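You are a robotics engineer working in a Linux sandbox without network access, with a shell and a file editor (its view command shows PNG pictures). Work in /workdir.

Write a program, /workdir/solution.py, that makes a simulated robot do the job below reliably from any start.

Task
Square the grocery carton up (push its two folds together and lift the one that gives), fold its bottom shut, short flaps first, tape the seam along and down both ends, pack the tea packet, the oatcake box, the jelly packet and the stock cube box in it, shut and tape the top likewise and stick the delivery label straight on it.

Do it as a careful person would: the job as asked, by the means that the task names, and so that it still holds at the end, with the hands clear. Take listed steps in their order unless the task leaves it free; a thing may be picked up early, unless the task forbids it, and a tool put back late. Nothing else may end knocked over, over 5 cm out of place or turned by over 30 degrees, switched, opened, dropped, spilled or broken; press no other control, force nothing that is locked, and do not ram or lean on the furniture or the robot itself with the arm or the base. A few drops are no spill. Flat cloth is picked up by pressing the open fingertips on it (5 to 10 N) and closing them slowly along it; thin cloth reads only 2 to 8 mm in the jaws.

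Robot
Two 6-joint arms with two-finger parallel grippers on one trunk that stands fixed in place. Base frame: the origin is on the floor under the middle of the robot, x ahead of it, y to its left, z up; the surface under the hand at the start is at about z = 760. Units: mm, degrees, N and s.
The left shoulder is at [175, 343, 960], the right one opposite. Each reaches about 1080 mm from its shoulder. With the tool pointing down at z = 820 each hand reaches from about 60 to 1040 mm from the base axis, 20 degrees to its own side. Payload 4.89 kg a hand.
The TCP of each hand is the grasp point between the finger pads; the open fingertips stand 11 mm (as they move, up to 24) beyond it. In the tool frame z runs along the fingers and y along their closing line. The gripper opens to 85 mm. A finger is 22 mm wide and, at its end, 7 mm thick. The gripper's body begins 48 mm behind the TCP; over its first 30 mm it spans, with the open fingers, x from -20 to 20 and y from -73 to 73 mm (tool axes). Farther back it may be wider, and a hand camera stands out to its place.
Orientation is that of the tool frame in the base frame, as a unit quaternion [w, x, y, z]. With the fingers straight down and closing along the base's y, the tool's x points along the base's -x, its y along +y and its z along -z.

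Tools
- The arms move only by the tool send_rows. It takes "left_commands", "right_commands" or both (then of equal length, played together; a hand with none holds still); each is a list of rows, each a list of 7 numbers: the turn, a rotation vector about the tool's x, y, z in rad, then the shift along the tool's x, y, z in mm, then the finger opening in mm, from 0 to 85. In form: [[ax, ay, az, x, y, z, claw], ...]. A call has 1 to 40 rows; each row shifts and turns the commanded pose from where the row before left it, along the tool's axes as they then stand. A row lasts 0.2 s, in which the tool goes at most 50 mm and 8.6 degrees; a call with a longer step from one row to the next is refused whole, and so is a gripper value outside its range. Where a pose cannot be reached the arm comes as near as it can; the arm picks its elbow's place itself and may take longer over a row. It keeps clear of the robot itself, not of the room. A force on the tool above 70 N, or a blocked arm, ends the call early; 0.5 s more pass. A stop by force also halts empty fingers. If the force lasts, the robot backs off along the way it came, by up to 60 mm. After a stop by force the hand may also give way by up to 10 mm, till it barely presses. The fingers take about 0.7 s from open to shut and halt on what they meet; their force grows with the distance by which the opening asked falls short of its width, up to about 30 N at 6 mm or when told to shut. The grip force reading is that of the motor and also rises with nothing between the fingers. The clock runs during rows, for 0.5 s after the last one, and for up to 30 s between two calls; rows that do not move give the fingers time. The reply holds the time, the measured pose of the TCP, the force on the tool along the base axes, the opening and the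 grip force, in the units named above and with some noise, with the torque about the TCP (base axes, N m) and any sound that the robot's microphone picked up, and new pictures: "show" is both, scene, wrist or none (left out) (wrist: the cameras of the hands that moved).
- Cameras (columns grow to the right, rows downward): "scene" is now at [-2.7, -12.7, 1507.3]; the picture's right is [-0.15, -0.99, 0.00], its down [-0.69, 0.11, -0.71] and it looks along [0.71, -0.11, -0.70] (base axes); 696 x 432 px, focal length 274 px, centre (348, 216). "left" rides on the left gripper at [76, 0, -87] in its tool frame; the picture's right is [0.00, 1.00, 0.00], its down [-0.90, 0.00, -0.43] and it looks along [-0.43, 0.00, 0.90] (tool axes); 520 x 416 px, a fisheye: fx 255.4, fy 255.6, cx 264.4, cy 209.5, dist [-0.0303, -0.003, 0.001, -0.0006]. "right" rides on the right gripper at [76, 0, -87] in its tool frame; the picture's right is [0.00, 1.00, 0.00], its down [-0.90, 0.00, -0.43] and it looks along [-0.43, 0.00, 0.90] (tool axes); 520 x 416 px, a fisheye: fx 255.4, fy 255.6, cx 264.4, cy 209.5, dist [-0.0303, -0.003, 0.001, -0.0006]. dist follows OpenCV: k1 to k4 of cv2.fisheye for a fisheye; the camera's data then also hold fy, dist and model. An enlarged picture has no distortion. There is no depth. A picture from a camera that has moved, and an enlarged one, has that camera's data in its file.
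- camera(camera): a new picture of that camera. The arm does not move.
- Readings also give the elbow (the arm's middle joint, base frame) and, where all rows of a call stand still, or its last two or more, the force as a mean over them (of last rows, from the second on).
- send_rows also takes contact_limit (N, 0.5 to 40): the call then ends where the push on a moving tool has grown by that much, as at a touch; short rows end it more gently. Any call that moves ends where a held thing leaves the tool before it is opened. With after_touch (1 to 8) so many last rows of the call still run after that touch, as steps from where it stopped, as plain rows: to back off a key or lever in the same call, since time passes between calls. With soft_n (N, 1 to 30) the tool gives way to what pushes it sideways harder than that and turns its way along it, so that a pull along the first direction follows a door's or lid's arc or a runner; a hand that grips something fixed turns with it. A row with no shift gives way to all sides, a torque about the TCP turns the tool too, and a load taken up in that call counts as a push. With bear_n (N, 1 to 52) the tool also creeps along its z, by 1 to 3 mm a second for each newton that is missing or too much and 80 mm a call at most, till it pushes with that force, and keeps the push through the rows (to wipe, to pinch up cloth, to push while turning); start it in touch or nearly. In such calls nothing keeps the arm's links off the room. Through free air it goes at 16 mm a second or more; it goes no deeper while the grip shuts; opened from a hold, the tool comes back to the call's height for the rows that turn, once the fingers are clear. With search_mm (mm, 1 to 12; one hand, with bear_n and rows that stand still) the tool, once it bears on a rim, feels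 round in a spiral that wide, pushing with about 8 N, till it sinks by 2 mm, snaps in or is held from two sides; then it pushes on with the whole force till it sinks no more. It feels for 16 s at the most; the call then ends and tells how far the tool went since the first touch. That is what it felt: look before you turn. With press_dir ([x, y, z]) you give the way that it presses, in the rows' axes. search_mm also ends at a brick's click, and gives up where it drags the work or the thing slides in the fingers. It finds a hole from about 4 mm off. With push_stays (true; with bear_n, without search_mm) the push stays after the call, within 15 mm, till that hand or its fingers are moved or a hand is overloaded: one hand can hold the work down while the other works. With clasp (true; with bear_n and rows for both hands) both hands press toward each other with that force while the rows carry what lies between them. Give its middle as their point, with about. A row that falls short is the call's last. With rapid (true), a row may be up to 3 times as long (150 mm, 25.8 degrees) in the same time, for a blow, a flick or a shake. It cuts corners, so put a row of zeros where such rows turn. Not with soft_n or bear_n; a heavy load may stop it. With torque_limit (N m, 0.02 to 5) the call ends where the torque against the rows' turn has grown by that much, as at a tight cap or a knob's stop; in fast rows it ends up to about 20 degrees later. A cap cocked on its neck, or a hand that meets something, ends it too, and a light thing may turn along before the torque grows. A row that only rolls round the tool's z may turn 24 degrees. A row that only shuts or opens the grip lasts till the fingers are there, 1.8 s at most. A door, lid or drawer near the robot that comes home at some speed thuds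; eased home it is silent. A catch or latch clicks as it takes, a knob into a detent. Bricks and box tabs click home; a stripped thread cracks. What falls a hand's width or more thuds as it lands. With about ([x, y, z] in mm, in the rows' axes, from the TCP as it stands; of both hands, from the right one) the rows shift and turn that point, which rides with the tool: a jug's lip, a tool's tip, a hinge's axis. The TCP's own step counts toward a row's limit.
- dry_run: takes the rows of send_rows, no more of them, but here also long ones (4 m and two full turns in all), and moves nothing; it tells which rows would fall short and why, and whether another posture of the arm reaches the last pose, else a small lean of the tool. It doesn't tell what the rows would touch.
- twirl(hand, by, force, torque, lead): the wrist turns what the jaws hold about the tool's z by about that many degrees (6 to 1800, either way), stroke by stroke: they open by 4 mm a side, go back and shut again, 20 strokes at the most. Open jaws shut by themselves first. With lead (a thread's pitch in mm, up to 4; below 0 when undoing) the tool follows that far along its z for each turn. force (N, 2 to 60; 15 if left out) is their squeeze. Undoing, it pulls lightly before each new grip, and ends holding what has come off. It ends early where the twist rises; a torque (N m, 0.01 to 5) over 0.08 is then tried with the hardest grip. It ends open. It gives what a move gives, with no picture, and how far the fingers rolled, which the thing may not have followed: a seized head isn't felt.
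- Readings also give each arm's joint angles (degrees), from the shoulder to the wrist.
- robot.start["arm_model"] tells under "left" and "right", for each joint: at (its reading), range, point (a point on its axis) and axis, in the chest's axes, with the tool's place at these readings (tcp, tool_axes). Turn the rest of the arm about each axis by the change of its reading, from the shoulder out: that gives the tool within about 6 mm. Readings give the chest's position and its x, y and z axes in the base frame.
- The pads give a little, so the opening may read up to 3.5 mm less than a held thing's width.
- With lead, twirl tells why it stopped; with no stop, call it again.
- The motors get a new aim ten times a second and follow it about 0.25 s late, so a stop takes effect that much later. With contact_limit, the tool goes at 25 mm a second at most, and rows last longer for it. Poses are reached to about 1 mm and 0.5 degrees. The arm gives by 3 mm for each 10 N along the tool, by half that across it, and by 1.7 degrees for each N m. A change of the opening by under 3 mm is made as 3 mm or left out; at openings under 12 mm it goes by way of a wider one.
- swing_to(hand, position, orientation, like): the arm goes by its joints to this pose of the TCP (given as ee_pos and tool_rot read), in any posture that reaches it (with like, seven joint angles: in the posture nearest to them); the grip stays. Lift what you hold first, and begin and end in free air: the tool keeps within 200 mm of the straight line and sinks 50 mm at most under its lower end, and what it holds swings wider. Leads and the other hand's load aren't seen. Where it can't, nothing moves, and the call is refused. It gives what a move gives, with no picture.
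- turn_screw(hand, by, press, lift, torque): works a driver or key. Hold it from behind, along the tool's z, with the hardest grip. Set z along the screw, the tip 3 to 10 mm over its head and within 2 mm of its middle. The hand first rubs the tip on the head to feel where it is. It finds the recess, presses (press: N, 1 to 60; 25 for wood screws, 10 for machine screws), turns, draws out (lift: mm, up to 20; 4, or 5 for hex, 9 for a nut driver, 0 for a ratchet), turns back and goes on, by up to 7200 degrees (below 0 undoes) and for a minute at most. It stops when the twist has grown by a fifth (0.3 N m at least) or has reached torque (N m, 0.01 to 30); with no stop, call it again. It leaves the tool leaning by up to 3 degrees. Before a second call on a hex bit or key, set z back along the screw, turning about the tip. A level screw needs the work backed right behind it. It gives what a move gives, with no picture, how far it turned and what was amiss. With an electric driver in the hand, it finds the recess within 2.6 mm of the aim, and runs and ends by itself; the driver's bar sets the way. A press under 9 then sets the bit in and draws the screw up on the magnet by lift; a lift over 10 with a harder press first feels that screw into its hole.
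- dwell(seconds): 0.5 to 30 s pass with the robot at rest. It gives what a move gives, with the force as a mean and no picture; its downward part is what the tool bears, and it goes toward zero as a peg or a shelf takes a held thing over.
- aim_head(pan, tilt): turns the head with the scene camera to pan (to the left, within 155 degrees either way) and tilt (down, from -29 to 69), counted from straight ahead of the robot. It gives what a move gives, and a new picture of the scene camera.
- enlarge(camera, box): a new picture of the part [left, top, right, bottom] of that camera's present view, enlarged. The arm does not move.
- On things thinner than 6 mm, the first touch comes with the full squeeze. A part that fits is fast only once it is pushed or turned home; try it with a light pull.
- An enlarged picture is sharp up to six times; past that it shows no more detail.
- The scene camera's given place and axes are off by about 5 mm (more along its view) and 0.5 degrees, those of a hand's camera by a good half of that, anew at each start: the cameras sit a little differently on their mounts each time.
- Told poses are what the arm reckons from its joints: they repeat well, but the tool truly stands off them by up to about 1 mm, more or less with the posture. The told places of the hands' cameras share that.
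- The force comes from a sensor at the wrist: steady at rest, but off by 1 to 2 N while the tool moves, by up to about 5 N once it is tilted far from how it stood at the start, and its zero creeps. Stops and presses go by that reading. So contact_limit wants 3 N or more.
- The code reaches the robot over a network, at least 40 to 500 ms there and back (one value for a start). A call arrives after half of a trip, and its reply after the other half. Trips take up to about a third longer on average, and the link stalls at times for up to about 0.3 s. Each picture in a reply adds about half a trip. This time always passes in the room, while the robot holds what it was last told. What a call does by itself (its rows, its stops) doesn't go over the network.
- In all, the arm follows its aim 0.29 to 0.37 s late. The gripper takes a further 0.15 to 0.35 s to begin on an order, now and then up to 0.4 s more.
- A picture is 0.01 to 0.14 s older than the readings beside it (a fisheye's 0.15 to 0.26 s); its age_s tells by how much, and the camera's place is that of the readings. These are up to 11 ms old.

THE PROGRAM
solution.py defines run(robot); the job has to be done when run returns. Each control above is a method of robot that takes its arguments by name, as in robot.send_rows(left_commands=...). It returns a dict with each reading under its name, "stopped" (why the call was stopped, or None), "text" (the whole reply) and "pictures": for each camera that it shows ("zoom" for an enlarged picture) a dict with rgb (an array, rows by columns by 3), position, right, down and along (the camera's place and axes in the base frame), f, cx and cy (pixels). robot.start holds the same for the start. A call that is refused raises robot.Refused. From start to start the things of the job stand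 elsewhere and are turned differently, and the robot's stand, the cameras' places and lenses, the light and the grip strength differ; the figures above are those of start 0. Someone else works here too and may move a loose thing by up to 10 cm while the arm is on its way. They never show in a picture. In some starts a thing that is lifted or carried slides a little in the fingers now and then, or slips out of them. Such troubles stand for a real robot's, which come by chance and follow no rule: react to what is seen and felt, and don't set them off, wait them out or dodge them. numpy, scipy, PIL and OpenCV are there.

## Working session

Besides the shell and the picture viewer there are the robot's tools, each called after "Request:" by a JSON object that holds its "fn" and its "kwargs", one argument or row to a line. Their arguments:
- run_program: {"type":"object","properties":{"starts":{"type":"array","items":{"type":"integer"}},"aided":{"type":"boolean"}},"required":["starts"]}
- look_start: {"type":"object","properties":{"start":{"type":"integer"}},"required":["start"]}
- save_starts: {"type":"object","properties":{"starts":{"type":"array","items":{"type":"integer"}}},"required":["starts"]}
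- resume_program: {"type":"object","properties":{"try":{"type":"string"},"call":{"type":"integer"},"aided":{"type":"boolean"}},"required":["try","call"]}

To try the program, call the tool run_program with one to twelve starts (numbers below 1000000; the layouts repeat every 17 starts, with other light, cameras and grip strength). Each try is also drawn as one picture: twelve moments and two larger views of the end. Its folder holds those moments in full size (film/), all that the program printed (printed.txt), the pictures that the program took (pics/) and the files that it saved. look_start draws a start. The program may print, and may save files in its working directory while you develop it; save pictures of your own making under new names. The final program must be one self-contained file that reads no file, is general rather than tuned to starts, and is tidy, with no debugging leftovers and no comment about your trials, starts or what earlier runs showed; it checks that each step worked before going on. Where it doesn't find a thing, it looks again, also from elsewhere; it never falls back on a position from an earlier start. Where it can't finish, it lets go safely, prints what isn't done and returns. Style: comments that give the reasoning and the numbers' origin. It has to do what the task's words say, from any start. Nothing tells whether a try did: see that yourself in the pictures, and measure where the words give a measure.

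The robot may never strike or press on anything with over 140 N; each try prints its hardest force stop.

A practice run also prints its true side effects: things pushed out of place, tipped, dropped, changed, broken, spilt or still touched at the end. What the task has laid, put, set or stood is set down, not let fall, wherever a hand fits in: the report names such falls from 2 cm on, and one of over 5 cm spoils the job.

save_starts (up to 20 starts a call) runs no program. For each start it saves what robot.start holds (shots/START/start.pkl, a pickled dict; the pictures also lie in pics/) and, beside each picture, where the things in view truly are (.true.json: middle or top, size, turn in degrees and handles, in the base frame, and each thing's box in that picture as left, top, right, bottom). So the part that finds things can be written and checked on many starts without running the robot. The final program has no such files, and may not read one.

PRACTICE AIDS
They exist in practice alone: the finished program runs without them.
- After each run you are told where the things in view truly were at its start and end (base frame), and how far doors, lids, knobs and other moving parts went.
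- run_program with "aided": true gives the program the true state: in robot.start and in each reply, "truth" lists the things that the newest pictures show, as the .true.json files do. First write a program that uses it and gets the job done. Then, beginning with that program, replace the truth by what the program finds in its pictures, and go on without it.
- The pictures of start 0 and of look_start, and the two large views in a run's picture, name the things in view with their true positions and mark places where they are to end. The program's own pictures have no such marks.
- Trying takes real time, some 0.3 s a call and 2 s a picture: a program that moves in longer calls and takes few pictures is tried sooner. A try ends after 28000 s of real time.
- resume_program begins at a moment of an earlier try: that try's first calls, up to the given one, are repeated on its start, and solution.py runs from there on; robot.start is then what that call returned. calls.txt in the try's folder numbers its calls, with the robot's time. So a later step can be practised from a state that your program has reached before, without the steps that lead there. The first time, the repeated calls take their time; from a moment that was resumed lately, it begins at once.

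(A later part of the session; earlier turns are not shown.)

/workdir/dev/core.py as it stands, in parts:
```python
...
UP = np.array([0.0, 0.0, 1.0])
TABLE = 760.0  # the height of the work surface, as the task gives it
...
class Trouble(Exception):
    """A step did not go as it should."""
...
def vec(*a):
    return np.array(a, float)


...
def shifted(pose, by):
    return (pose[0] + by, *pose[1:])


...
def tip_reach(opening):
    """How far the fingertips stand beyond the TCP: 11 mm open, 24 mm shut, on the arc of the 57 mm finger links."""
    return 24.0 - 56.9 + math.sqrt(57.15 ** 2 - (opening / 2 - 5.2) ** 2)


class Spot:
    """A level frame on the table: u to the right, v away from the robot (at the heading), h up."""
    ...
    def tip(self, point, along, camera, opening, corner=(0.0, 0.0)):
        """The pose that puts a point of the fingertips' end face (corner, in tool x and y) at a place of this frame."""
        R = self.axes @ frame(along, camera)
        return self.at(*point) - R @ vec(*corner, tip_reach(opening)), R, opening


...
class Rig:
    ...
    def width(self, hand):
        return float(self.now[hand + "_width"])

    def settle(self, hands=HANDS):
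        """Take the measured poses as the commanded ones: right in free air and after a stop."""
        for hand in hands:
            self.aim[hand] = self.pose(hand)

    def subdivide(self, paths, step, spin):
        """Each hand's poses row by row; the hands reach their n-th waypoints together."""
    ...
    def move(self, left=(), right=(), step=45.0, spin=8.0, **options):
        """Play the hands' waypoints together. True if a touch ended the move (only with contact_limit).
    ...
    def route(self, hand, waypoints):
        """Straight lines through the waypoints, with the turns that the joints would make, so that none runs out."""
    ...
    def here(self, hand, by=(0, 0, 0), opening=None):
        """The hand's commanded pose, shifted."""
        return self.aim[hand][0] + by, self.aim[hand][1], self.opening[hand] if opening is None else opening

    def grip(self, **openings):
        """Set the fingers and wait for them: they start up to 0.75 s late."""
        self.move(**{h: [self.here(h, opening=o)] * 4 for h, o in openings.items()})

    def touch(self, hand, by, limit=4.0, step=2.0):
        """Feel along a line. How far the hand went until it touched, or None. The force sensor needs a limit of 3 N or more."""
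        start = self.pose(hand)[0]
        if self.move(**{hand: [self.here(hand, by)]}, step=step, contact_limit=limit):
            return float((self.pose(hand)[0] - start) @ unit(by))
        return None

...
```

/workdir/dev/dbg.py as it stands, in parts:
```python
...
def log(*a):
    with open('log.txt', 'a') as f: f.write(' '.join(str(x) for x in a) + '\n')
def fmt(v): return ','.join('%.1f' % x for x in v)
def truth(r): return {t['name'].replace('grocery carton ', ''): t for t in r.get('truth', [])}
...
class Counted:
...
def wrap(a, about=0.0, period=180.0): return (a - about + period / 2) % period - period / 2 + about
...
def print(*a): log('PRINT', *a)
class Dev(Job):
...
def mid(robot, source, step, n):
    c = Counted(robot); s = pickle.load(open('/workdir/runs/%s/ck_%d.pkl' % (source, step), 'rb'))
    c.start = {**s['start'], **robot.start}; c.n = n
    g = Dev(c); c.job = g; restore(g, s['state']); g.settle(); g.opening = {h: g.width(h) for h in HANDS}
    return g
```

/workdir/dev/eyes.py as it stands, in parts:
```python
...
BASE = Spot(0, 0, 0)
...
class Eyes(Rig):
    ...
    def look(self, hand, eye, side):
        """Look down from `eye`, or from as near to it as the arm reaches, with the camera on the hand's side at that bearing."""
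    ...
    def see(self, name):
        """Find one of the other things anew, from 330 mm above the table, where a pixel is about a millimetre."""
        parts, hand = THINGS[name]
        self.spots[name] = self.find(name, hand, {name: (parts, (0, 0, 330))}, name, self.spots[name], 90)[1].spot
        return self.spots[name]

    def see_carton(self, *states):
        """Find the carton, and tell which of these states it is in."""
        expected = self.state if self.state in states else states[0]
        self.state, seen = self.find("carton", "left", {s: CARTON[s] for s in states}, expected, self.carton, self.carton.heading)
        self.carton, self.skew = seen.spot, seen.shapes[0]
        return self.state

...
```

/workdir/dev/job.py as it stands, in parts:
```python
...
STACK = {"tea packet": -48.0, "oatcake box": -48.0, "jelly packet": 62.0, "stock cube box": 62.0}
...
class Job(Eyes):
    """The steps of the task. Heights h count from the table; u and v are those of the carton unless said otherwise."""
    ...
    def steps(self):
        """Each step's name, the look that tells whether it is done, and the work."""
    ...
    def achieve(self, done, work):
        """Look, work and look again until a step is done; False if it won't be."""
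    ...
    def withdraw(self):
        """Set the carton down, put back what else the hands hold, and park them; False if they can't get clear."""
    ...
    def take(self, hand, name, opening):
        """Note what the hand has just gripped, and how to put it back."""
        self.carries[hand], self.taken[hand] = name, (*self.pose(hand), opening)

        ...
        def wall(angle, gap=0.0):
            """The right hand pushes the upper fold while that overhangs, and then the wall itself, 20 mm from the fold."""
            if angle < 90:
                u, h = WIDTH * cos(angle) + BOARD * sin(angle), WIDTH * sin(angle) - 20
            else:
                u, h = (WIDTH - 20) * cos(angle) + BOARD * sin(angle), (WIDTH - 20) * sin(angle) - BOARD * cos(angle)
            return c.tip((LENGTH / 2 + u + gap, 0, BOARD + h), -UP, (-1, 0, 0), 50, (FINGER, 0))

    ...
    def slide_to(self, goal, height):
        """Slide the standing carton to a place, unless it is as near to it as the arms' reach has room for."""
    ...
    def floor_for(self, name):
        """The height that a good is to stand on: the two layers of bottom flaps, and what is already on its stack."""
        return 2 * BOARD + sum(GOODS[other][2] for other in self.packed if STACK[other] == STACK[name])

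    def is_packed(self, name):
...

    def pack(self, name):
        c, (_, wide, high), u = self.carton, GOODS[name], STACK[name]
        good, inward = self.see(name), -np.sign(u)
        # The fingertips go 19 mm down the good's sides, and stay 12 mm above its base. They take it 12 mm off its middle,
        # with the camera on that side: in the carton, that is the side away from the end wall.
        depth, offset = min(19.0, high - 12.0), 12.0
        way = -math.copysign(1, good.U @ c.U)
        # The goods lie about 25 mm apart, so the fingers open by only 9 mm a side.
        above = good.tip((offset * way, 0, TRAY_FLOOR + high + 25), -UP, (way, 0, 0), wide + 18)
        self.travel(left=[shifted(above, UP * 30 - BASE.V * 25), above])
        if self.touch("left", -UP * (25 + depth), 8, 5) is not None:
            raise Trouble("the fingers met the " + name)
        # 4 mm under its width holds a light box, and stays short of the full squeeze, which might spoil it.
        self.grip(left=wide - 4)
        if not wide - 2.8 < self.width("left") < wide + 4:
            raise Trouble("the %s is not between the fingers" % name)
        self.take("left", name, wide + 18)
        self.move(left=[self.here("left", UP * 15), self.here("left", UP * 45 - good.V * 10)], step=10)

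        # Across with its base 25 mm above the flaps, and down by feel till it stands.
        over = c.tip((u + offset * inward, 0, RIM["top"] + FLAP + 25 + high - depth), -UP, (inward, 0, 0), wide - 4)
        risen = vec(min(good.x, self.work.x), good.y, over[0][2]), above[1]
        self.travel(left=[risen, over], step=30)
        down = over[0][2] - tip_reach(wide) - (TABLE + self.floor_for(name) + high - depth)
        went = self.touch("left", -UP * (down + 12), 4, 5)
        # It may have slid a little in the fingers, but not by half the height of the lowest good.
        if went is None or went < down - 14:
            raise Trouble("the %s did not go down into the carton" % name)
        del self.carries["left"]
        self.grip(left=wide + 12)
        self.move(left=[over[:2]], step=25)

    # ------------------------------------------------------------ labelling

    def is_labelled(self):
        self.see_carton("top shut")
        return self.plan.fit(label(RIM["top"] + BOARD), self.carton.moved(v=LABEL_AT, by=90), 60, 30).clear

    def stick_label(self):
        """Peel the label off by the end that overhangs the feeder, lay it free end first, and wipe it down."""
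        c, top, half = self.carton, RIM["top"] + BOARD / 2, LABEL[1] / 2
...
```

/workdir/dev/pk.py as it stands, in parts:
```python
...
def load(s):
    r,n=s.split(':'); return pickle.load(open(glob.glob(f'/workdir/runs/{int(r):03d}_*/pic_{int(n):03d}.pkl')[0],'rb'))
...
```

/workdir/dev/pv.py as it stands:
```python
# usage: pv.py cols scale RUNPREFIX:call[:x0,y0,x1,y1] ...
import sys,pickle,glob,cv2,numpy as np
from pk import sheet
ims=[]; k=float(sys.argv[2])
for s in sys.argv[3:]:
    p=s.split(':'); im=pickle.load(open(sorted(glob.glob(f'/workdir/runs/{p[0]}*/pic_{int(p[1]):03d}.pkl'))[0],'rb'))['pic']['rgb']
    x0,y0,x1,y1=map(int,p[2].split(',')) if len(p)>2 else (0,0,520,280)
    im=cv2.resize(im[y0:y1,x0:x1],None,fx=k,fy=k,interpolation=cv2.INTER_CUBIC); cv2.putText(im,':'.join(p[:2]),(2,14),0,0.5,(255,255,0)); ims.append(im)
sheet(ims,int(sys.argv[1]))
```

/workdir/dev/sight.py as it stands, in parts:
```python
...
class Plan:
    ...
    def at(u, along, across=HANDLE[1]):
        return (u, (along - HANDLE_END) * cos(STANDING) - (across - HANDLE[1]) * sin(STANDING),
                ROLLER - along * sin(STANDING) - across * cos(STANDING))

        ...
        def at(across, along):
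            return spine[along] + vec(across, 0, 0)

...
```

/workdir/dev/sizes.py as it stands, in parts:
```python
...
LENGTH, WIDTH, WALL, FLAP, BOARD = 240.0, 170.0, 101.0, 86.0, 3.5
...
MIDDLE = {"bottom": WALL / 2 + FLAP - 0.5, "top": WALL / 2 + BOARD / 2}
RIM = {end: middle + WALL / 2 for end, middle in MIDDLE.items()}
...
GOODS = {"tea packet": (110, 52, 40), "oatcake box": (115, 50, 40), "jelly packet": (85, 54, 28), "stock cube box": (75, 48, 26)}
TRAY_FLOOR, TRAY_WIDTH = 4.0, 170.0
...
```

```bash
cd /workdir/dev; python3 - <<'EOF'
s=open('job.py').read()
old=s[s.index("    def pack(self, name):"):s.index("    # ------------------------------------------------------------ labelling")]
new='''    def pack(self, name):
        # Off its place, the carton's right stack may be beyond the left arm's reach.
        self.slide_to(self.near, MIDDLE["top"])
        c, (long, wide, high), u = self.carton, GOODS[name], STACK[name]
        good, inward = self.see(name), -np.sign(u)
        # The fingertips go 19 mm down the good's sides, and stay 12 mm above its base. They take it 12 mm off its middle,
        # with the camera on that side: in the carton, that is the side away from the end wall.
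        depth, offset = min(19.0, high - 12.0), 12.0
        way = -math.copysign(1, good.U @ c.U)
        # The goods lie about 25 mm apart, so the fingers open by only 9 mm a side.
        above = good.tip((offset * way, 0, TRAY_FLOOR + high + 25), -UP, (way, 0, 0), wide + 18)
        self.travel(left=[shifted(above, UP * 30 - BASE.V * 25), above])
        if self.touch("left", -UP * (25 + depth), 8, 5) is not None:
            raise Trouble("the fingers met the " + name)
        # 4 mm under its width holds a light box, and stays short of the full squeeze, which might spoil it.
        self.grip(left=wide - 4)
        if not wide - 2.8 < self.width("left") < wide + 4:
            raise Trouble("the %s is not between the fingers" % name)
        self.take("left", name, wide + 18)
        self.move(left=[self.here("left", UP * 15), self.here("left", UP * 45 - good.V * 10)], step=10)

        # Across so high that it clears the flaps even if it swings down in the fingers, and down by feel till it stands.
        hang = math.hypot(long / 2 + offset, high)
        over = c.tip((u + offset * inward, 0, RIM["top"] + FLAP + 5 + hang), -UP, (inward, 0, 0), wide - 4)
        risen = vec(min(good.x, self.work.x), good.y, over[0][2]), above[1]
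        self.travel(left=[risen, over], step=30)
        down = over[0][2] - tip_reach(wide) - (TABLE + self.floor_for(name) + high - depth)
        went = self.touch("left", -UP * (down + 12), 4, 5)
        # It may have slid a little in the fingers, but not by half the height of the lowest good.
        if went is None or went < down - 14:
            raise Trouble("the %s did not go down into the carton" % name)
        del self.carries["left"]
        self.grip(left=wide + 12)
        self.move(left=[over[:2]], step=25)

'''
open('job.py','w').write(s.replace(old,new))
EOF
cat > x8.py <<'EOF'


class Dropped(Exception): pass
class Dropper(Dev):
    drop = None
    def travel(s, left=(), right=(), **options):
        if s.drop and sys._getframe(1).f_code.co_name == 'pack' and s.carries.get('left'):
            name = s.carries.pop('left'); t, extra = s.drop; s.settle(['left'])
            rows = s.subdivide(dict(left=s.route('left', left)), 30, 8)['left']; k = int(t * len(rows))
            rows = rows[:k] + [(p, R, GOODS[name][1] + extra) for p, R, _ in rows[k:k + 5]]
            log('   DROP', name, t, extra, fmt(rows[k][0]))
            s.move(left=rows + [rows[-1]] * 4, step=31, spin=8.1)
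            raise Dropped()
        return super().travel(left, right, **options)
def lie_of(g, c, name):
    g.withdraw(); g.look('left', BASE.at(-220, 740, 430), 90); t = truth(c.last).get(name)
    log('   LIE', name, t and (t['centre'], t['yaw'], t['tilt'], t['size'])); return t
def run(robot):
    g = mid(robot, '049_start17', 8, 268); c = g.robot; g.__class__ = Dropper; g.gun_place, g.gun_astray = g.spots['tape gun'], False
    g.see_carton('top open')
    for name in GOODS:
        for k, drop in enumerate([(0.15, 1), (0.3, 0), (0.3, 6), (0.42, 0), (0.42, 3), None]):
            g.drop = drop
            try: g.pack(name); log('PRINT packed', name, g.is_packed(name))
            except Trouble as e: log('PRINT', e); g.withdraw()
            except Dropped:
                t = lie_of(g, c, name)
                if not t: break
                g.spots[name] = Spot(*t['centre'][:2], wrap(t['yaw'] + 90))
                if t['tilt'] > 30:
                    g.look('left', g.spots[name].at(0, 0, 330), 90); break
EOF
./mk.sh core.py sizes.py sight.py eyes.py job.py dbg.py x8.py; python3 fake.py 0 1 7 9 2>&1 | grep -i "pack\|calls\|GAVE"
```

```text
0 calls 397 rows 4983 work (698.5, -40.0, 30.0 deg)
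1 calls 390 rows 4868 work (702.5, -40.0, 30.0 deg)
7 calls 390 rows 4892 work (742.0, -40.0, 30.0 deg)
9 calls 390 rows 4896 work (742.0, -40.0, 30.0 deg)
see_carton:802<is_packed:122               left elbow             21  [7, 9]
pack:1518<pack:123                         left elbow             13  [7, 9]
touch:295<pack:1519                        left elbow             14  [7, 9]
grip:290<pack:1522                         left elbow             18  [7, 9]
pack:1526<pack:123                         left elbow             16  [7, 9]
```

Request:
{"fn": "resume_program", "kwargs": {
  "try": "049_start17",
  "call": 268,
  "aided": true
}}

```text
start 17: the program ran to its end; ended at 1368 s after 204 calls; force stops 1, the hardest at 85 N; side effects: gb tea was dropped, not set down; gb oatcakes was dropped, not set down; gb jelly was dropped, not set down; gb stock was dropped, not set down; oatcake box was let fall 25 cm into its place; jelly packet was let fall 8 cm into its place; picture: runs/078_start17/film.png
truly, at the start (base frame, mm): grocery carton middle [750.0, 15.0, 762.0], turned -96.0 degrees; tea packet middle [640.0, 247.0, 784.0], turned -88.0 degrees; grocery carton inside top [706.0, 19.0, 848.0], turned -96.0 degrees; oatcake box middle [719.0, 247.0, 784.0], turned -92.0 degrees; jelly packet middle [798.0, 246.0, 778.0], turned -89.0 degrees; stock cube box middle [877.0, 245.0, 777.0], turned -93.0 degrees; delivery label middle [674.0, -557.0, 835.0], turned -94.0 degrees; red tape gun middle [758.0, -397.0, 789.0], turned -1.0 degrees; grocery tray middle [758.0, 246.0, 766.0], turned -90.0 degrees; grocery carton back bottom flap middle [640.0, -145.0, 772.0], turned to 0.0 degrees (shut 90.0, open 0.0); grocery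 carton back wall middle [734.0, -154.0, 772.0], turned to 178.0 degrees (shut 90.0, open 0.0); grocery carton back top flap middle [827.0, -163.0, 772.0], turned to 0.0 degrees (shut 90.0, open 0.0); label feeder middle [700.0, -559.0, 797.0], turned -94.0 degrees; grocery carton left bottom flap middle [664.0, 59.0, 769.0], turned to 0.0 degrees (shut 90.0, open 0.0); grocery carton left wall middle [754.0, 50.0, 769.0], turned to 2.0 degrees (shut 90.0, open 0.0); grocery carton front bottom flap middle [657.0, 24.0, 762.0], turned to 0.0 degrees (shut 90.0, open 0.0)
truly, at the end (base frame, mm): grocery carton middle [791.0, -15.0, 812.0], turned -81.0 degrees; tea packet middle [658.0, 119.0, 780.0], turned 5.0 degrees; oatcake box middle [711.0, 205.0, 789.0], turned -21.0 degrees; jelly packet middle [740.0, 271.0, 778.0], turned -87.0 degrees; stock cube box middle [806.0, 244.0, 777.0], turned -84.0 degrees; delivery label middle [674.0, -557.0, 835.0], turned -94.0 degrees; grocery carton right top flap middle [725.0, -150.0, 902.0], turned to 0.0 degrees (shut 90.0, open 0.0); label feeder middle [700.0, -559.0, 797.0], turned -94.0 degrees; red tape gun middle [758.0, -399.0, 789.0], turned -1.0 degrees; grocery carton left top flap middle [686.0, 91.0, 902.0], turned to -0.8 degrees (shut 90.0, open 0.0); grocery carton back top flap middle [620.0, -45.0, 906.0], turned to -0.1 degrees (shut 90.0, open 0.0); grocery carton right wall middle [725.0, -150.0, 812.0], turned to 88.9 degrees (shut 90.0, open 0.0); grocery tray middle [759.0, 248.0, 766.0], turned -91.0 degrees; grocery carton left wall middle [686.0, 90.0, 812.0], turned to 88.9 degrees (shut 90.0, open 0.0)
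truly, parts that move: grocery carton back bottom flap turns from 90 (shut) to 0 (open) degrees: 0 at the start, 0 to 90.3 on the way, 90.1 at the end; grocery carton back wall turns from 90 (shut) to 0 (open) degrees: 178 at the start, 45 to 178 on the way, 91.1 at the end; grocery carton back top flap turns from 90 (shut) to 0 (open) degrees: 0 at the start, -0.1 to 2 on the way, -0.1 at the end; grocery carton left bottom flap turns from 90 (shut) to 0 (open) degrees: 0 at the start, -0.3 to 95.7 on the way, 89.8 at the end; grocery carton left wall turns from 90 (shut) to 0 (open) degrees: 2 at the start, 2 to 135 on the way, 88.9 at the end; grocery carton front bottom flap turns from 90 (shut) to 0 (open) degrees: 0 at the start, 0 to 90.3 on the way, 90.1 at the end; grocery carton left top flap turns from 90 (shut) to 0 (open) degrees: 0 at the start, -4.5 to 0 on the way, -0.8 at the end; grocery carton front top flap turns from 90 (shut) to 0 (open) degrees: 0 at the start, -0.4 to 1.2 on the way, 0.2 at the end
```

```bash
cd /workdir; grep -E "DROP|LIE|PRINT|stopped in.*(70|blocked|above)" runs/078_start17/log.txt | cut -c1-200; grep -B1 "LIE" runs/078_start17/log.txt | grep -o "^[0-9]* " | tr '\n' ' '; grep camera runs/078_start17/log.txt | cut -d' ' -f1,3 | tr '\n' ';'
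```

```text
   DROP tea packet 0.15 1 636.8,254.1,975.3
   LIE tea packet ([638.0, 239.0, 784.0], -89.0, 0, [110.0, 52.0, 40.0])
   DROP tea packet 0.3 0 640.5,219.5,1052.9
   LIE tea packet ([641.0, 213.0, 789.0], -75.0, 4, [110.0, 52.0, 40.0])
   DROP tea packet 0.3 6 643.9,196.4,1052.9
   LIE tea packet ([659.0, 196.0, 789.0], -63.0, 5, [110.0, 52.0, 40.0])
PRINT the fingers met the tea packet
   DROP tea packet 0.42 3 662.1,157.7,1052.9
   LIE tea packet ([669.0, 136.0, 787.0], -23.0, 10, [110.0, 52.0, 40.0])
PRINT an arm met something on its way
   DROP oatcake box 0.15 1 703.5,256.9,976.8
   LIE oatcake box ([704.0, 244.0, 784.0], -92.0, 0, [115.0, 50.0, 40.0])
   DROP oatcake box 0.3 0 694.1,224.5,1055.3
   LIE oatcake box ([702.0, 219.0, 806.0], -64.0, 23, [115.0, 50.0, 40.0])
   DROP oatcake box 0.3 6 695.0,213.0,1055.3
   LIE oatcake box ([694.0, 218.0, 788.0], -43.0, 4, [115.0, 50.0, 40.0])
   DROP oatcake box 0.42 0 689.5,175.3,1055.3
   LIE oatcake box ([714.0, 210.0, 789.0], -21.0, 90, [115.0, 50.0, 40.0])
   DROP jelly packet 0.15 1 741.7,259.2,935.8
   LIE jelly packet ([736.0, 267.0, 802.0], -84.0, 39, [85.0, 54.0, 28.0])
   DROP stock cube box 0.15 1 810.5,255.6,902.8
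   LIE stock cube box ([806.0, 244.0, 777.0], -84.0, 0, [75.0, 48.0, 26.0])
PRINT the fingers met the stock cube box
PRINT the fingers met the stock cube box
PRINT the fingers met the stock cube box
PRINT the fingers met the stock cube box
PRINT the fingers met the stock cube box
                                        271 see_carton:802;274 see:796<pack:1511;285 lie_of:1755;288 see:796<pack:1511;299 lie_of:1755;302 see:796<pack:1511;313 lie_of:1755;316 see:796<pack:1511;324 see:796<pack:1511;335 lie_of:1755;338 see:796<pack:1511;345 see:796<pack:1511;356 lie_of:1755;359 see:796<pack:1511;370 lie_of:1755;373 see:796<pack:1511;384 lie_of:1755;387 see:796<pack:1511;398 lie_of:1755;401 ;404 see:796<pack:1511;415 lie_of:1755;418 ;421 see:796<pack:1511;432 lie_of:1755;435 see:796<pack:1511;443 see:796<pack:1511;451 see:796<pack:1511;459 see:796<pack:1511;467 see:796<pack:1511;
```

```bash
cd /workdir/dev
cat > x8.py <<'EOF'


def run(robot):
    s = pickle.load(open('/workdir/shots/68000/start.pkl', 'rb'))
    c = Counted(robot); c.start = {**{k: s[k] for k in ('arm_model', 'chest position')}, **robot.start}; c.n = 321
    g = Dev(c); c.job = g
    g.work = Spot(698.5, -40, 30); g.near = Spot(673.5, -35, 0); g.carton, g.state = g.near, 'top open'
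    g.packed = list(GOODS)[:3]; g.spots['stock cube box'] = Spot(877, 245, -3)
    name, done, work = g.steps()[12]
    log('PRINT', name, g.achieve(done, work))
    for k, t in truth(c.last).items(): log('  T', k, {a: b for a, b in t.items() if a in ('centre', 'yaw', 'tilt', 'now', 'top')})
    g.withdraw()
EOF
./mk.sh core.py sizes.py sight.py eyes.py job.py dbg.py x8.py; python3 - <<'EOF'
exec(''.join(open('/workdir/dev/'+f).read() for f in ('core.py','sizes.py','sight.py','eyes.py','job.py')))
j=Job.__new__(Job); print([(i,s[0]) for i,s in enumerate(j.steps())])
EOF
```

```text
[(0, 'find the things'), (1, 'open the carton'), (2, 'square the carton'), (3, 'stand the carton bottom up'), (4, 'fold the bottom flaps'), (5, 'tape the bottom'), (6, 'put the tape gun back'), (7, 'tip the carton on its side'), (8, 'stand the carton upright'), (9, 'pack the tea packet'), (10, 'pack the oatcake box'), (11, 'pack the jelly packet'), (12, 'pack the stock cube box'), (13, 'fold the top flaps'), (14, 'tape the top'), (15, 'stick the label on'), (16, 'put the tape gun back')]
```

Request:
{"fn": "resume_program", "kwargs": {
  "try": "075_start68000",
  "call": 321,
  "aided": true
}}

```text
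start 68000: the program ran to its end; ended at 1100 s after 83 calls; force stops 0; side effects: gb stock was dropped, not set down; stock cube box was let fall 9 cm into its place; picture: runs/079_start68000/film.png
truly, at the start (base frame, mm): grocery carton middle [750.0, 15.0, 762.0], turned -96.0 degrees; tea packet middle [640.0, 247.0, 784.0], turned -88.0 degrees; grocery carton inside top [706.0, 19.0, 848.0], turned -96.0 degrees; oatcake box middle [719.0, 247.0, 784.0], turned -92.0 degrees; jelly packet middle [798.0, 246.0, 778.0], turned -89.0 degrees; stock cube box middle [877.0, 245.0, 777.0], turned -93.0 degrees; delivery label middle [674.0, -557.0, 835.0], turned -94.0 degrees; grocery tray middle [758.0, 246.0, 766.0], turned -90.0 degrees; grocery carton left bottom flap middle [664.0, 59.0, 769.0], turned to 0.0 degrees (shut 90.0, open 0.0); grocery carton front bottom flap middle [657.0, 24.0, 762.0], turned to 0.0 degrees (shut 90.0, open 0.0); grocery carton left wall middle [754.0, 50.0, 769.0], turned to 2.0 degrees (shut 90.0, open 0.0); grocery carton back bottom flap middle [640.0, -145.0, 772.0], turned to 0.0 degrees (shut 90.0, open 0.0); grocery carton back wall middle [734.0, -154.0, 772.0], turned to 178.0 degrees (shut 90.0, open 0.0); grocery carton left top flap middle [843.0, 41.0, 769.0], turned to 0.0 degrees (shut 90.0, open 0.0); grocery carton front top flap middle [844.0, 6.0, 762.0], turned to 0.0 degrees (shut 90.0, open 0.0)
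truly, at the end (base frame, mm): grocery carton middle [764.0, -32.0, 812.0], turned -90.0 degrees; tea packet middle [679.0, 18.0, 787.0], turned 90.0 degrees; oatcake box middle [678.0, 17.0, 827.0], turned 90.0 degrees; jelly packet middle [679.0, -94.0, 781.0], turned -90.0 degrees; stock cube box middle [798.0, 241.0, 801.0], turned 144.0 degrees; delivery label middle [674.0, -557.0, 835.0], turned -94.0 degrees; grocery carton right top flap middle [677.0, -155.0, 902.0], turned to -0.0 degrees (shut 90.0, open 0.0); label feeder middle [700.0, -559.0, 797.0], turned -94.0 degrees; red tape gun middle [758.0, -398.0, 789.0], turned -1.0 degrees; grocery carton left top flap middle [677.0, 88.0, 902.0], turned to 0.0 degrees (shut 90.0, open 0.0); grocery carton right wall middle [677.0, -155.0, 812.0], turned to 88.5 degrees (shut 90.0, open 0.0); grocery carton back top flap middle [591.0, -35.0, 906.0], turned to 1.0 degrees (shut 90.0, open 0.0); grocery tray middle [760.0, 250.0, 766.0], turned -91.0 degrees; grocery carton left wall middle [677.0, 88.0, 812.0], turned to 88.5 degrees (shut 90.0, open 0.0)
truly, parts that move: grocery carton left bottom flap turns from 90 (shut) to 0 (open) degrees: 0 at the start, -0.4 to 96.5 on the way, 89.8 at the end; grocery carton front bottom flap turns from 90 (shut) to 0 (open) degrees: 0 at the start, 0 to 90.3 on the way, 90.1 at the end; grocery carton left wall turns from 90 (shut) to 0 (open) degrees: 2 at the start, 2 to 135 on the way, 88.5 at the end; grocery carton back bottom flap turns from 90 (shut) to 0 (open) degrees: 0 at the start, -0.4 to 90.3 on the way, 90.1 at the end; grocery carton back wall turns from 90 (shut) to 0 (open) degrees: 178 at the start, 45 to 178 on the way, 91.5 at the end;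 grocery carton left top flap turns from 90 (shut) to 0 (open) degrees: 0 at the start, 0 to 0 on the way, 0 at the end; grocery carton front top flap turns from 90 (shut) to 0 (open) degrees: 0 at the start, -0.3 to 0.8 on the way, 0.2 at the end; grocery carton back top flap turns from 90 (shut) to 0 (open) degrees: 0 at the start, 0 to 1.6 on the way, 1 at the end
```

```bash
cd /workdir; grep -v "^    fit" runs/079_start68000/log.txt | cut -c1-230 | head -90
```

```text
322 t910 see_carton:802<is_packed:1499 |l 607,-35,1073 F-0.6,0.1,0.1 w85
323 t911 see_carton:802<is_packed:1499 |l 607,-35,1072 F-0.4,0.3,-0.1 w85
324 t0 see_carton:802<is_packed:1499 camera bbf=90 btf=1 bw=92 ftf=0 in [677.0, -31.0, 768.0] y-90.0 ltf=0 lw=88 rbf=90 rtf=-0 rw=88
   SEEN carton top open err -3.1,4.5 -0.2
325 t917 see:796<pack:1511 |l 859,181,995 F-0.6,-0.1,-0.3 w85
326 t918 see:796<pack:1511 |l 859,180,995 F-0.8,-0.4,-0.3 w85
327 t0 see:796<pack:1511 camera btf=1 fbf=90 ftf=0 in [677.0, -31.0, 768.0] y-90.0 lbf=90 ltf=0 lw=88
   SEEN stock cube box stock cube box err -4.8,-1.0 -0.7
328 t921 pack:1518 |l 879,264,832 F-0.7,-0.5,0.6 w66
329 t924 touch:295<pack:1519 |l 878,264,793 F-0.6,-0.2,0.3 w66
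330 t926 grip:290<pack:1522 |l 878,264,794 F-0.6,-0.5,0.4 w47
331 t928 pack:1526 |l 869,265,838 F-0.5,-0.2,-1.5 w47
332 t930 pack:1532 |l 769,256,951 e87.2,336.8,-80.5 F-0.8,-0.5,-0.5 w43 stopped in row 8 (left hand): the held thing left the tool
PRINT Trouble: the stock cube box slipped out of the fingers
333 t931 grip:290<withdraw:920 |l 769,257,951 F-0.7,-0.2,-0.3 w55 |r 560,-400,1101 F0.3,0.1,-0.4 w85
334 t933 withdraw:925 |l 768,256,1006 F-0.4,0.0,-0.6 w55
335 t938 rest:750<withdraw:926 |l 560,400,1101 F-0.6,-0.5,0.2 w85
336 t943 see_carton:802<is_packed:1499 |l 616,-30,1074 F-0.9,-0.4,-0.3 w85
337 t944 see_carton:802<is_packed:1499 |l 616,-30,1074 F-0.3,-0.4,-0.2 w85
338 t0 see_carton:802<is_packed:1499 camera bbf=90 btf=1 bw=92 ftf=0 in [677.0, -31.0, 768.0] y-90.0 lbf=90 ltf=0 lw=88 rtf=-0 rw=88
    MOVED stock cube box 878.0,247.0,777.0,-94.0,0.0 -> 798.0,241.0,801.0,144.0,90.0
   SEEN carton top open err -2.5,4.8 -0.2
339 t950 see:796<pack:1511 |l 877,186,994 F-0.8,-0.7,-0.4 w85
340 t951 see:796<pack:1511 |l 876,186,995 F-0.4,-0.6,-0.4 w85
341 t0 see:796<pack:1511 camera btf=1 fbf=90 ftf=0 in [677.0, -31.0, 768.0] y-90.0 lbf=90 ltf=0 lw=88 rtf=-0
342 t955 see:796<pack:1511 |l 758,195,996 F-0.6,-0.4,-0.4 w85
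343 t956 see:796<pack:1511 |l 758,195,996 F-0.3,-0.6,-0.4 w85
344 t0 see:796<pack:1511 camera bbf=90 btf=1 bw=92 fbf=90 ftf=0 in [677.0, -31.0, 768.0] y-90.0 lbf=90 ltf=0 lw=88
345 t962 see:796<pack:1511 |l 909,210,990 F-0.7,-0.5,-0.5 w85
346 t962 see:796<pack:1511 |l 909,210,991 F-1.0,-1.1,-0.6 w85
347 t0 see:796<pack:1511 camera fbf=90 ftf=0 in [677.0, -31.0, 768.0] y-90.0 lbf=90 ltf=0 lw=88 rtf=-0
348 t968 see:796<pack:1511 |l 892,345,995 F-0.9,-0.2,-0.5 w85
349 t969 see:796<pack:1511 |l 891,345,995 F-0.6,0.0,0.0 w85
350 t0 see:796<pack:1511 camera btf=1 ftf=0 in [677.0, -31.0, 768.0] y-90.0 lbf=90 ltf=0 lw=88 rtf=-0
351 t974 see:796<pack:1511 |l 817,46,996 F-0.6,-0.5,-0.7 w85
352 t975 see:796<pack:1511 |l 817,46,996 F-0.1,-0.2,-0.3 w85
353 t0 see:796<pack:1511 camera btf=1 bw=92 fbf=90 ftf=0 in [677.0, -31.0, 768.0] y-90.0 lbf=90 ltf=0 lw=88 rtf=-0
PRINT Trouble: the stock cube box is nowhere to be seen
354 t978 grip:290<withdraw:920 |l 817,46,996 F-0.2,-0.3,-0.4 w85 |r 560,-400,1102 F0.4,-0.1,-0.2 w85
355 t980 withdraw:925 |l 813,41,1051 F-0.2,0.1,-0.4 w85
356 t985 rest:750<withdraw:926 |l 560,400,1101 F0.1,-0.2,0.0 w85
357 t991 see_carton:802<is_packed:1499 |l 614,-31,1074 e-1.7,-0.5,1.1 F-0.3,0.1,-0.1 w85
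358 t992 see_carton:802<is_packed:1499 |l 614,-31,1074 e-1.8,-0.6,1.0 F0.0,0.2,-0.4 w85
359 t0 see_carton:802<is_packed:1499 camera bbf=90 btf=1 bw=92 ftf=0 in [677.0, -31.0, 768.0] y-90.0 lbf=90 ltf=0 lw=88 rtf=-0 rw=88
   SEEN carton top open err -2.8,4.5 -0.2
360 t998 see:796<pack:1511 |l 877,186,996 F-0.4,-0.4,-0.5 w85
361 t998 see:796<pack:1511 |l 877,186,996 F-0.8,-0.5,-0.2 w85
362 t0 see:796<pack:1511 camera fbf=90 ftf=0 in [677.0, -31.0, 768.0] y-90.0 lbf=90 ltf=0 lw=88 rtf=-0
363 t1003 see:796<pack:1511 |l 758,195,995 F-0.6,-0.1,-0.2 w85
364 t1004 see:796<pack:1511 |l 758,195,995 F-0.5,0.0,0.0 w85
365 t0 see:796<pack:1511 camera bbf=90 btf=1 bw=92 fbf=90 ftf=0 in [677.0, -31.0, 768.0] y-90.0 lbf=90 ltf=0 lw=88
366 t1010 see:796<pack:1511 |l 908,210,992 F-0.7,-0.4,0.2 w85
367 t1011 see:796<pack:1511 |l 909,210,992 F-1.0,-0.5,-0.2 w85
368 t0 see:796<pack:1511 camera fbf=90 ftf=0 in [677.0, -31.0, 768.0] y-90.0 lbf=90 ltf=0 lw=88 rtf=-0
369 t1016 see:796<pack:1511 |l 892,345,995 F-0.8,-0.2,0.2 w85
370 t1017 see:796<pack:1511 |l 892,345,996 F-0.5,-0.1,-0.4 w85
371 t0 see:796<pack:1511 camera btf=1 ftf=0 in [677.0, -31.0, 768.0] y-90.0 lbf=90 ltf=0 lw=88 rtf=-0
372 t1022 see:796<pack:1511 |l 816,45,994 F0.1,-0.3,-0.9 w85
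373 t1023 see:796<pack:1511 |l 816,45,995 F-0.4,-0.4,-1.0 w85
374 t0 see:796<pack:1511 camera btf=1 bw=92 fbf=90 ftf=0 in [677.0, -31.0, 768.0] y-90.0 lbf=90 ltf=0 lw=88 rtf=-0
PRINT Trouble: the stock cube box is nowhere to be seen
375 t1026 grip:290<withdraw:920 |l 816,45,995 F-0.3,-0.4,-0.6 w85 |r 560,-400,1102 F0.1,0.8,0.0 w85
376 t1028 withdraw:925 |l 812,41,1050 F-0.5,0.0,-0.2 w85
377 t1034 rest:750<withdraw:926 |l 559,399,1101 F-0.3,-0.1,-0.4 w85
378 t1039 see_carton:802<is_packed:1499 |l 614,-31,1073 F0.0,0.0,-0.1 w85
379 t1040 see_carton:802<is_packed:1499 |l 614,-30,1073 F-0.1,0.1,-0.3 w85
380 t0 see_carton:802<is_packed:1499 camera bbf=90 btf=1 bw=92 ftf=0 in [677.0, -31.0, 768.0] y-90.0 lbf=90 ltf=0 lw=88 rtf=-0 rw=88
   SEEN carton top open err -2.8,4.5 -0.4
381 t1046 see:796<pack:1511 |l 877,187,997 F-0.6,0.1,-0.3 w85
382 t1047 see:796<pack:1511 |l 877,187,997 e-0.8,1.4,1.8 F-0.7,-0.4,0.1 w85
383 t0 see:796<pack:1511 camera fbf=90 ftf=0 in [677.0, -31.0, 768.0] y-90.0 lbf=90 ltf=0 lw=88 rtf=-0
384 t1051 see:796<pack:1511 |l 758,194,997 F-0.5,-0.1,0.1 w85
385 t1052 see:796<pack:1511 |l 758,195,997 F-0.4,-0.4,0.3 w85
386 t0 see:796<pack:1511 camera bbf=90 btf=1 bw=92 fbf=90 ftf=0 in [677.0, -31.0, 768.0] y-90.0 lbf=90 ltf=0 lw=88
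387 t1058 see:796<pack:1511 |l 909,210,991 F-0.7,-0.1,-0.1 w85
388 t1059 see:796<pack:1511 |l 909,210,991 F-0.9,-0.1,-0.7 w85
389 t0 see:796<pack:1511 camera fbf=90 ftf=0 in [677.0, -31.0, 768.0] y-90.0 lbf=90 ltf=0 lw=88 rtf=-0
390 t1064 see:796<pack:1511 |l 891,345,995 F-1.0,-0.1,-0.6 w85
391 t1065 see:796<pack:1511 |l 891,345,995 F-1.3,0.0,-0.7 w85
392 t0 see:796<pack:1511 camera btf=1 ftf=0 in [677.0, -31.0, 768.0] y-90.0 lbf=90 ltf=0 lw=88
393 t1071 see:796<pack:1511 |l 818,45,996 F-0.8,-0.4,-0.4 w85
394 t1072 see:796<pack:1511 |l 818,45,996 F-0.5,-0.6,0.0 w85
395 t0 see:796<pack:1511 camera btf=1 bw=92 fbf=90 ftf=0 in [677.0, -31.0, 768.0] y-90.0 lbf=90 ltf=0 lw=88 rtf=-0
PRINT Trouble: the stock cube box is nowhere to be seen
396 t1074 grip:290<withdraw:920 |l 818,45,996 F-0.7,-0.4,-0.1 w85 |r 560,-400,1102 F0.4,0.7,-0.2 w85
397 t1076 withdraw:925 |l 813,41,1051 F-0.5,-0.6,-0.2 w85
398 t1082 rest:750<withdraw:926 |l 559,400,1099 F-0.3,-0.3,-0.5 w85
399 t1088 see_carton:802<is_packed:1499 |l 615,-30,1072 F-0.4,0.2,-0.1 w85
400 t1088 see_carton:802<is_packed:1499 |l 615,-30,1072 F-0.2,-0.1,0.4 w85
401 t0 see_carton:802<is_packed:1499 camera bbf=90 btf=1 bw=92 ftf=0 in [677.0, -31.0, 768.0] y-90.0 lbf=90 ltf=0 lw=88 rtf=-0 rw=88
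```

```bash
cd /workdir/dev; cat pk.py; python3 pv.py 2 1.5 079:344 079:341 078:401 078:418
```

```text
import pickle,glob,cv2,numpy as np,sys
def load(s):
    r,n=s.split(':'); return pickle.load(open(glob.glob(f'/workdir/runs/{int(r):03d}_*/pic_{int(n):03d}.pkl')[0],'rb'))
def sheet(ims,cols,out='/tmp/m.png'):
    h=max(i.shape[0] for i in ims); w=max(i.shape[1] for i in ims)
    ims=[cv2.copyMakeBorder(i,0,h-i.shape[0],0,w-i.shape[1],0) for i in ims]
    while len(ims)%cols: ims.append(ims[0]*0)
    cv2.imwrite(out,np.vstack([np.hstack(ims[i:i+cols]) for i in range(0,len(ims),cols)])[...,::-1])
if __name__=='__main__':
    ims=[]
    for s in sys.argv[2:]:
        im=load(s)['pic']['rgb'].copy(); cv2.putText(im,s,(2,14),0,0.5,(255,255,0)); ims.append(im)
    sheet(ims,int(sys.argv[1]))
```

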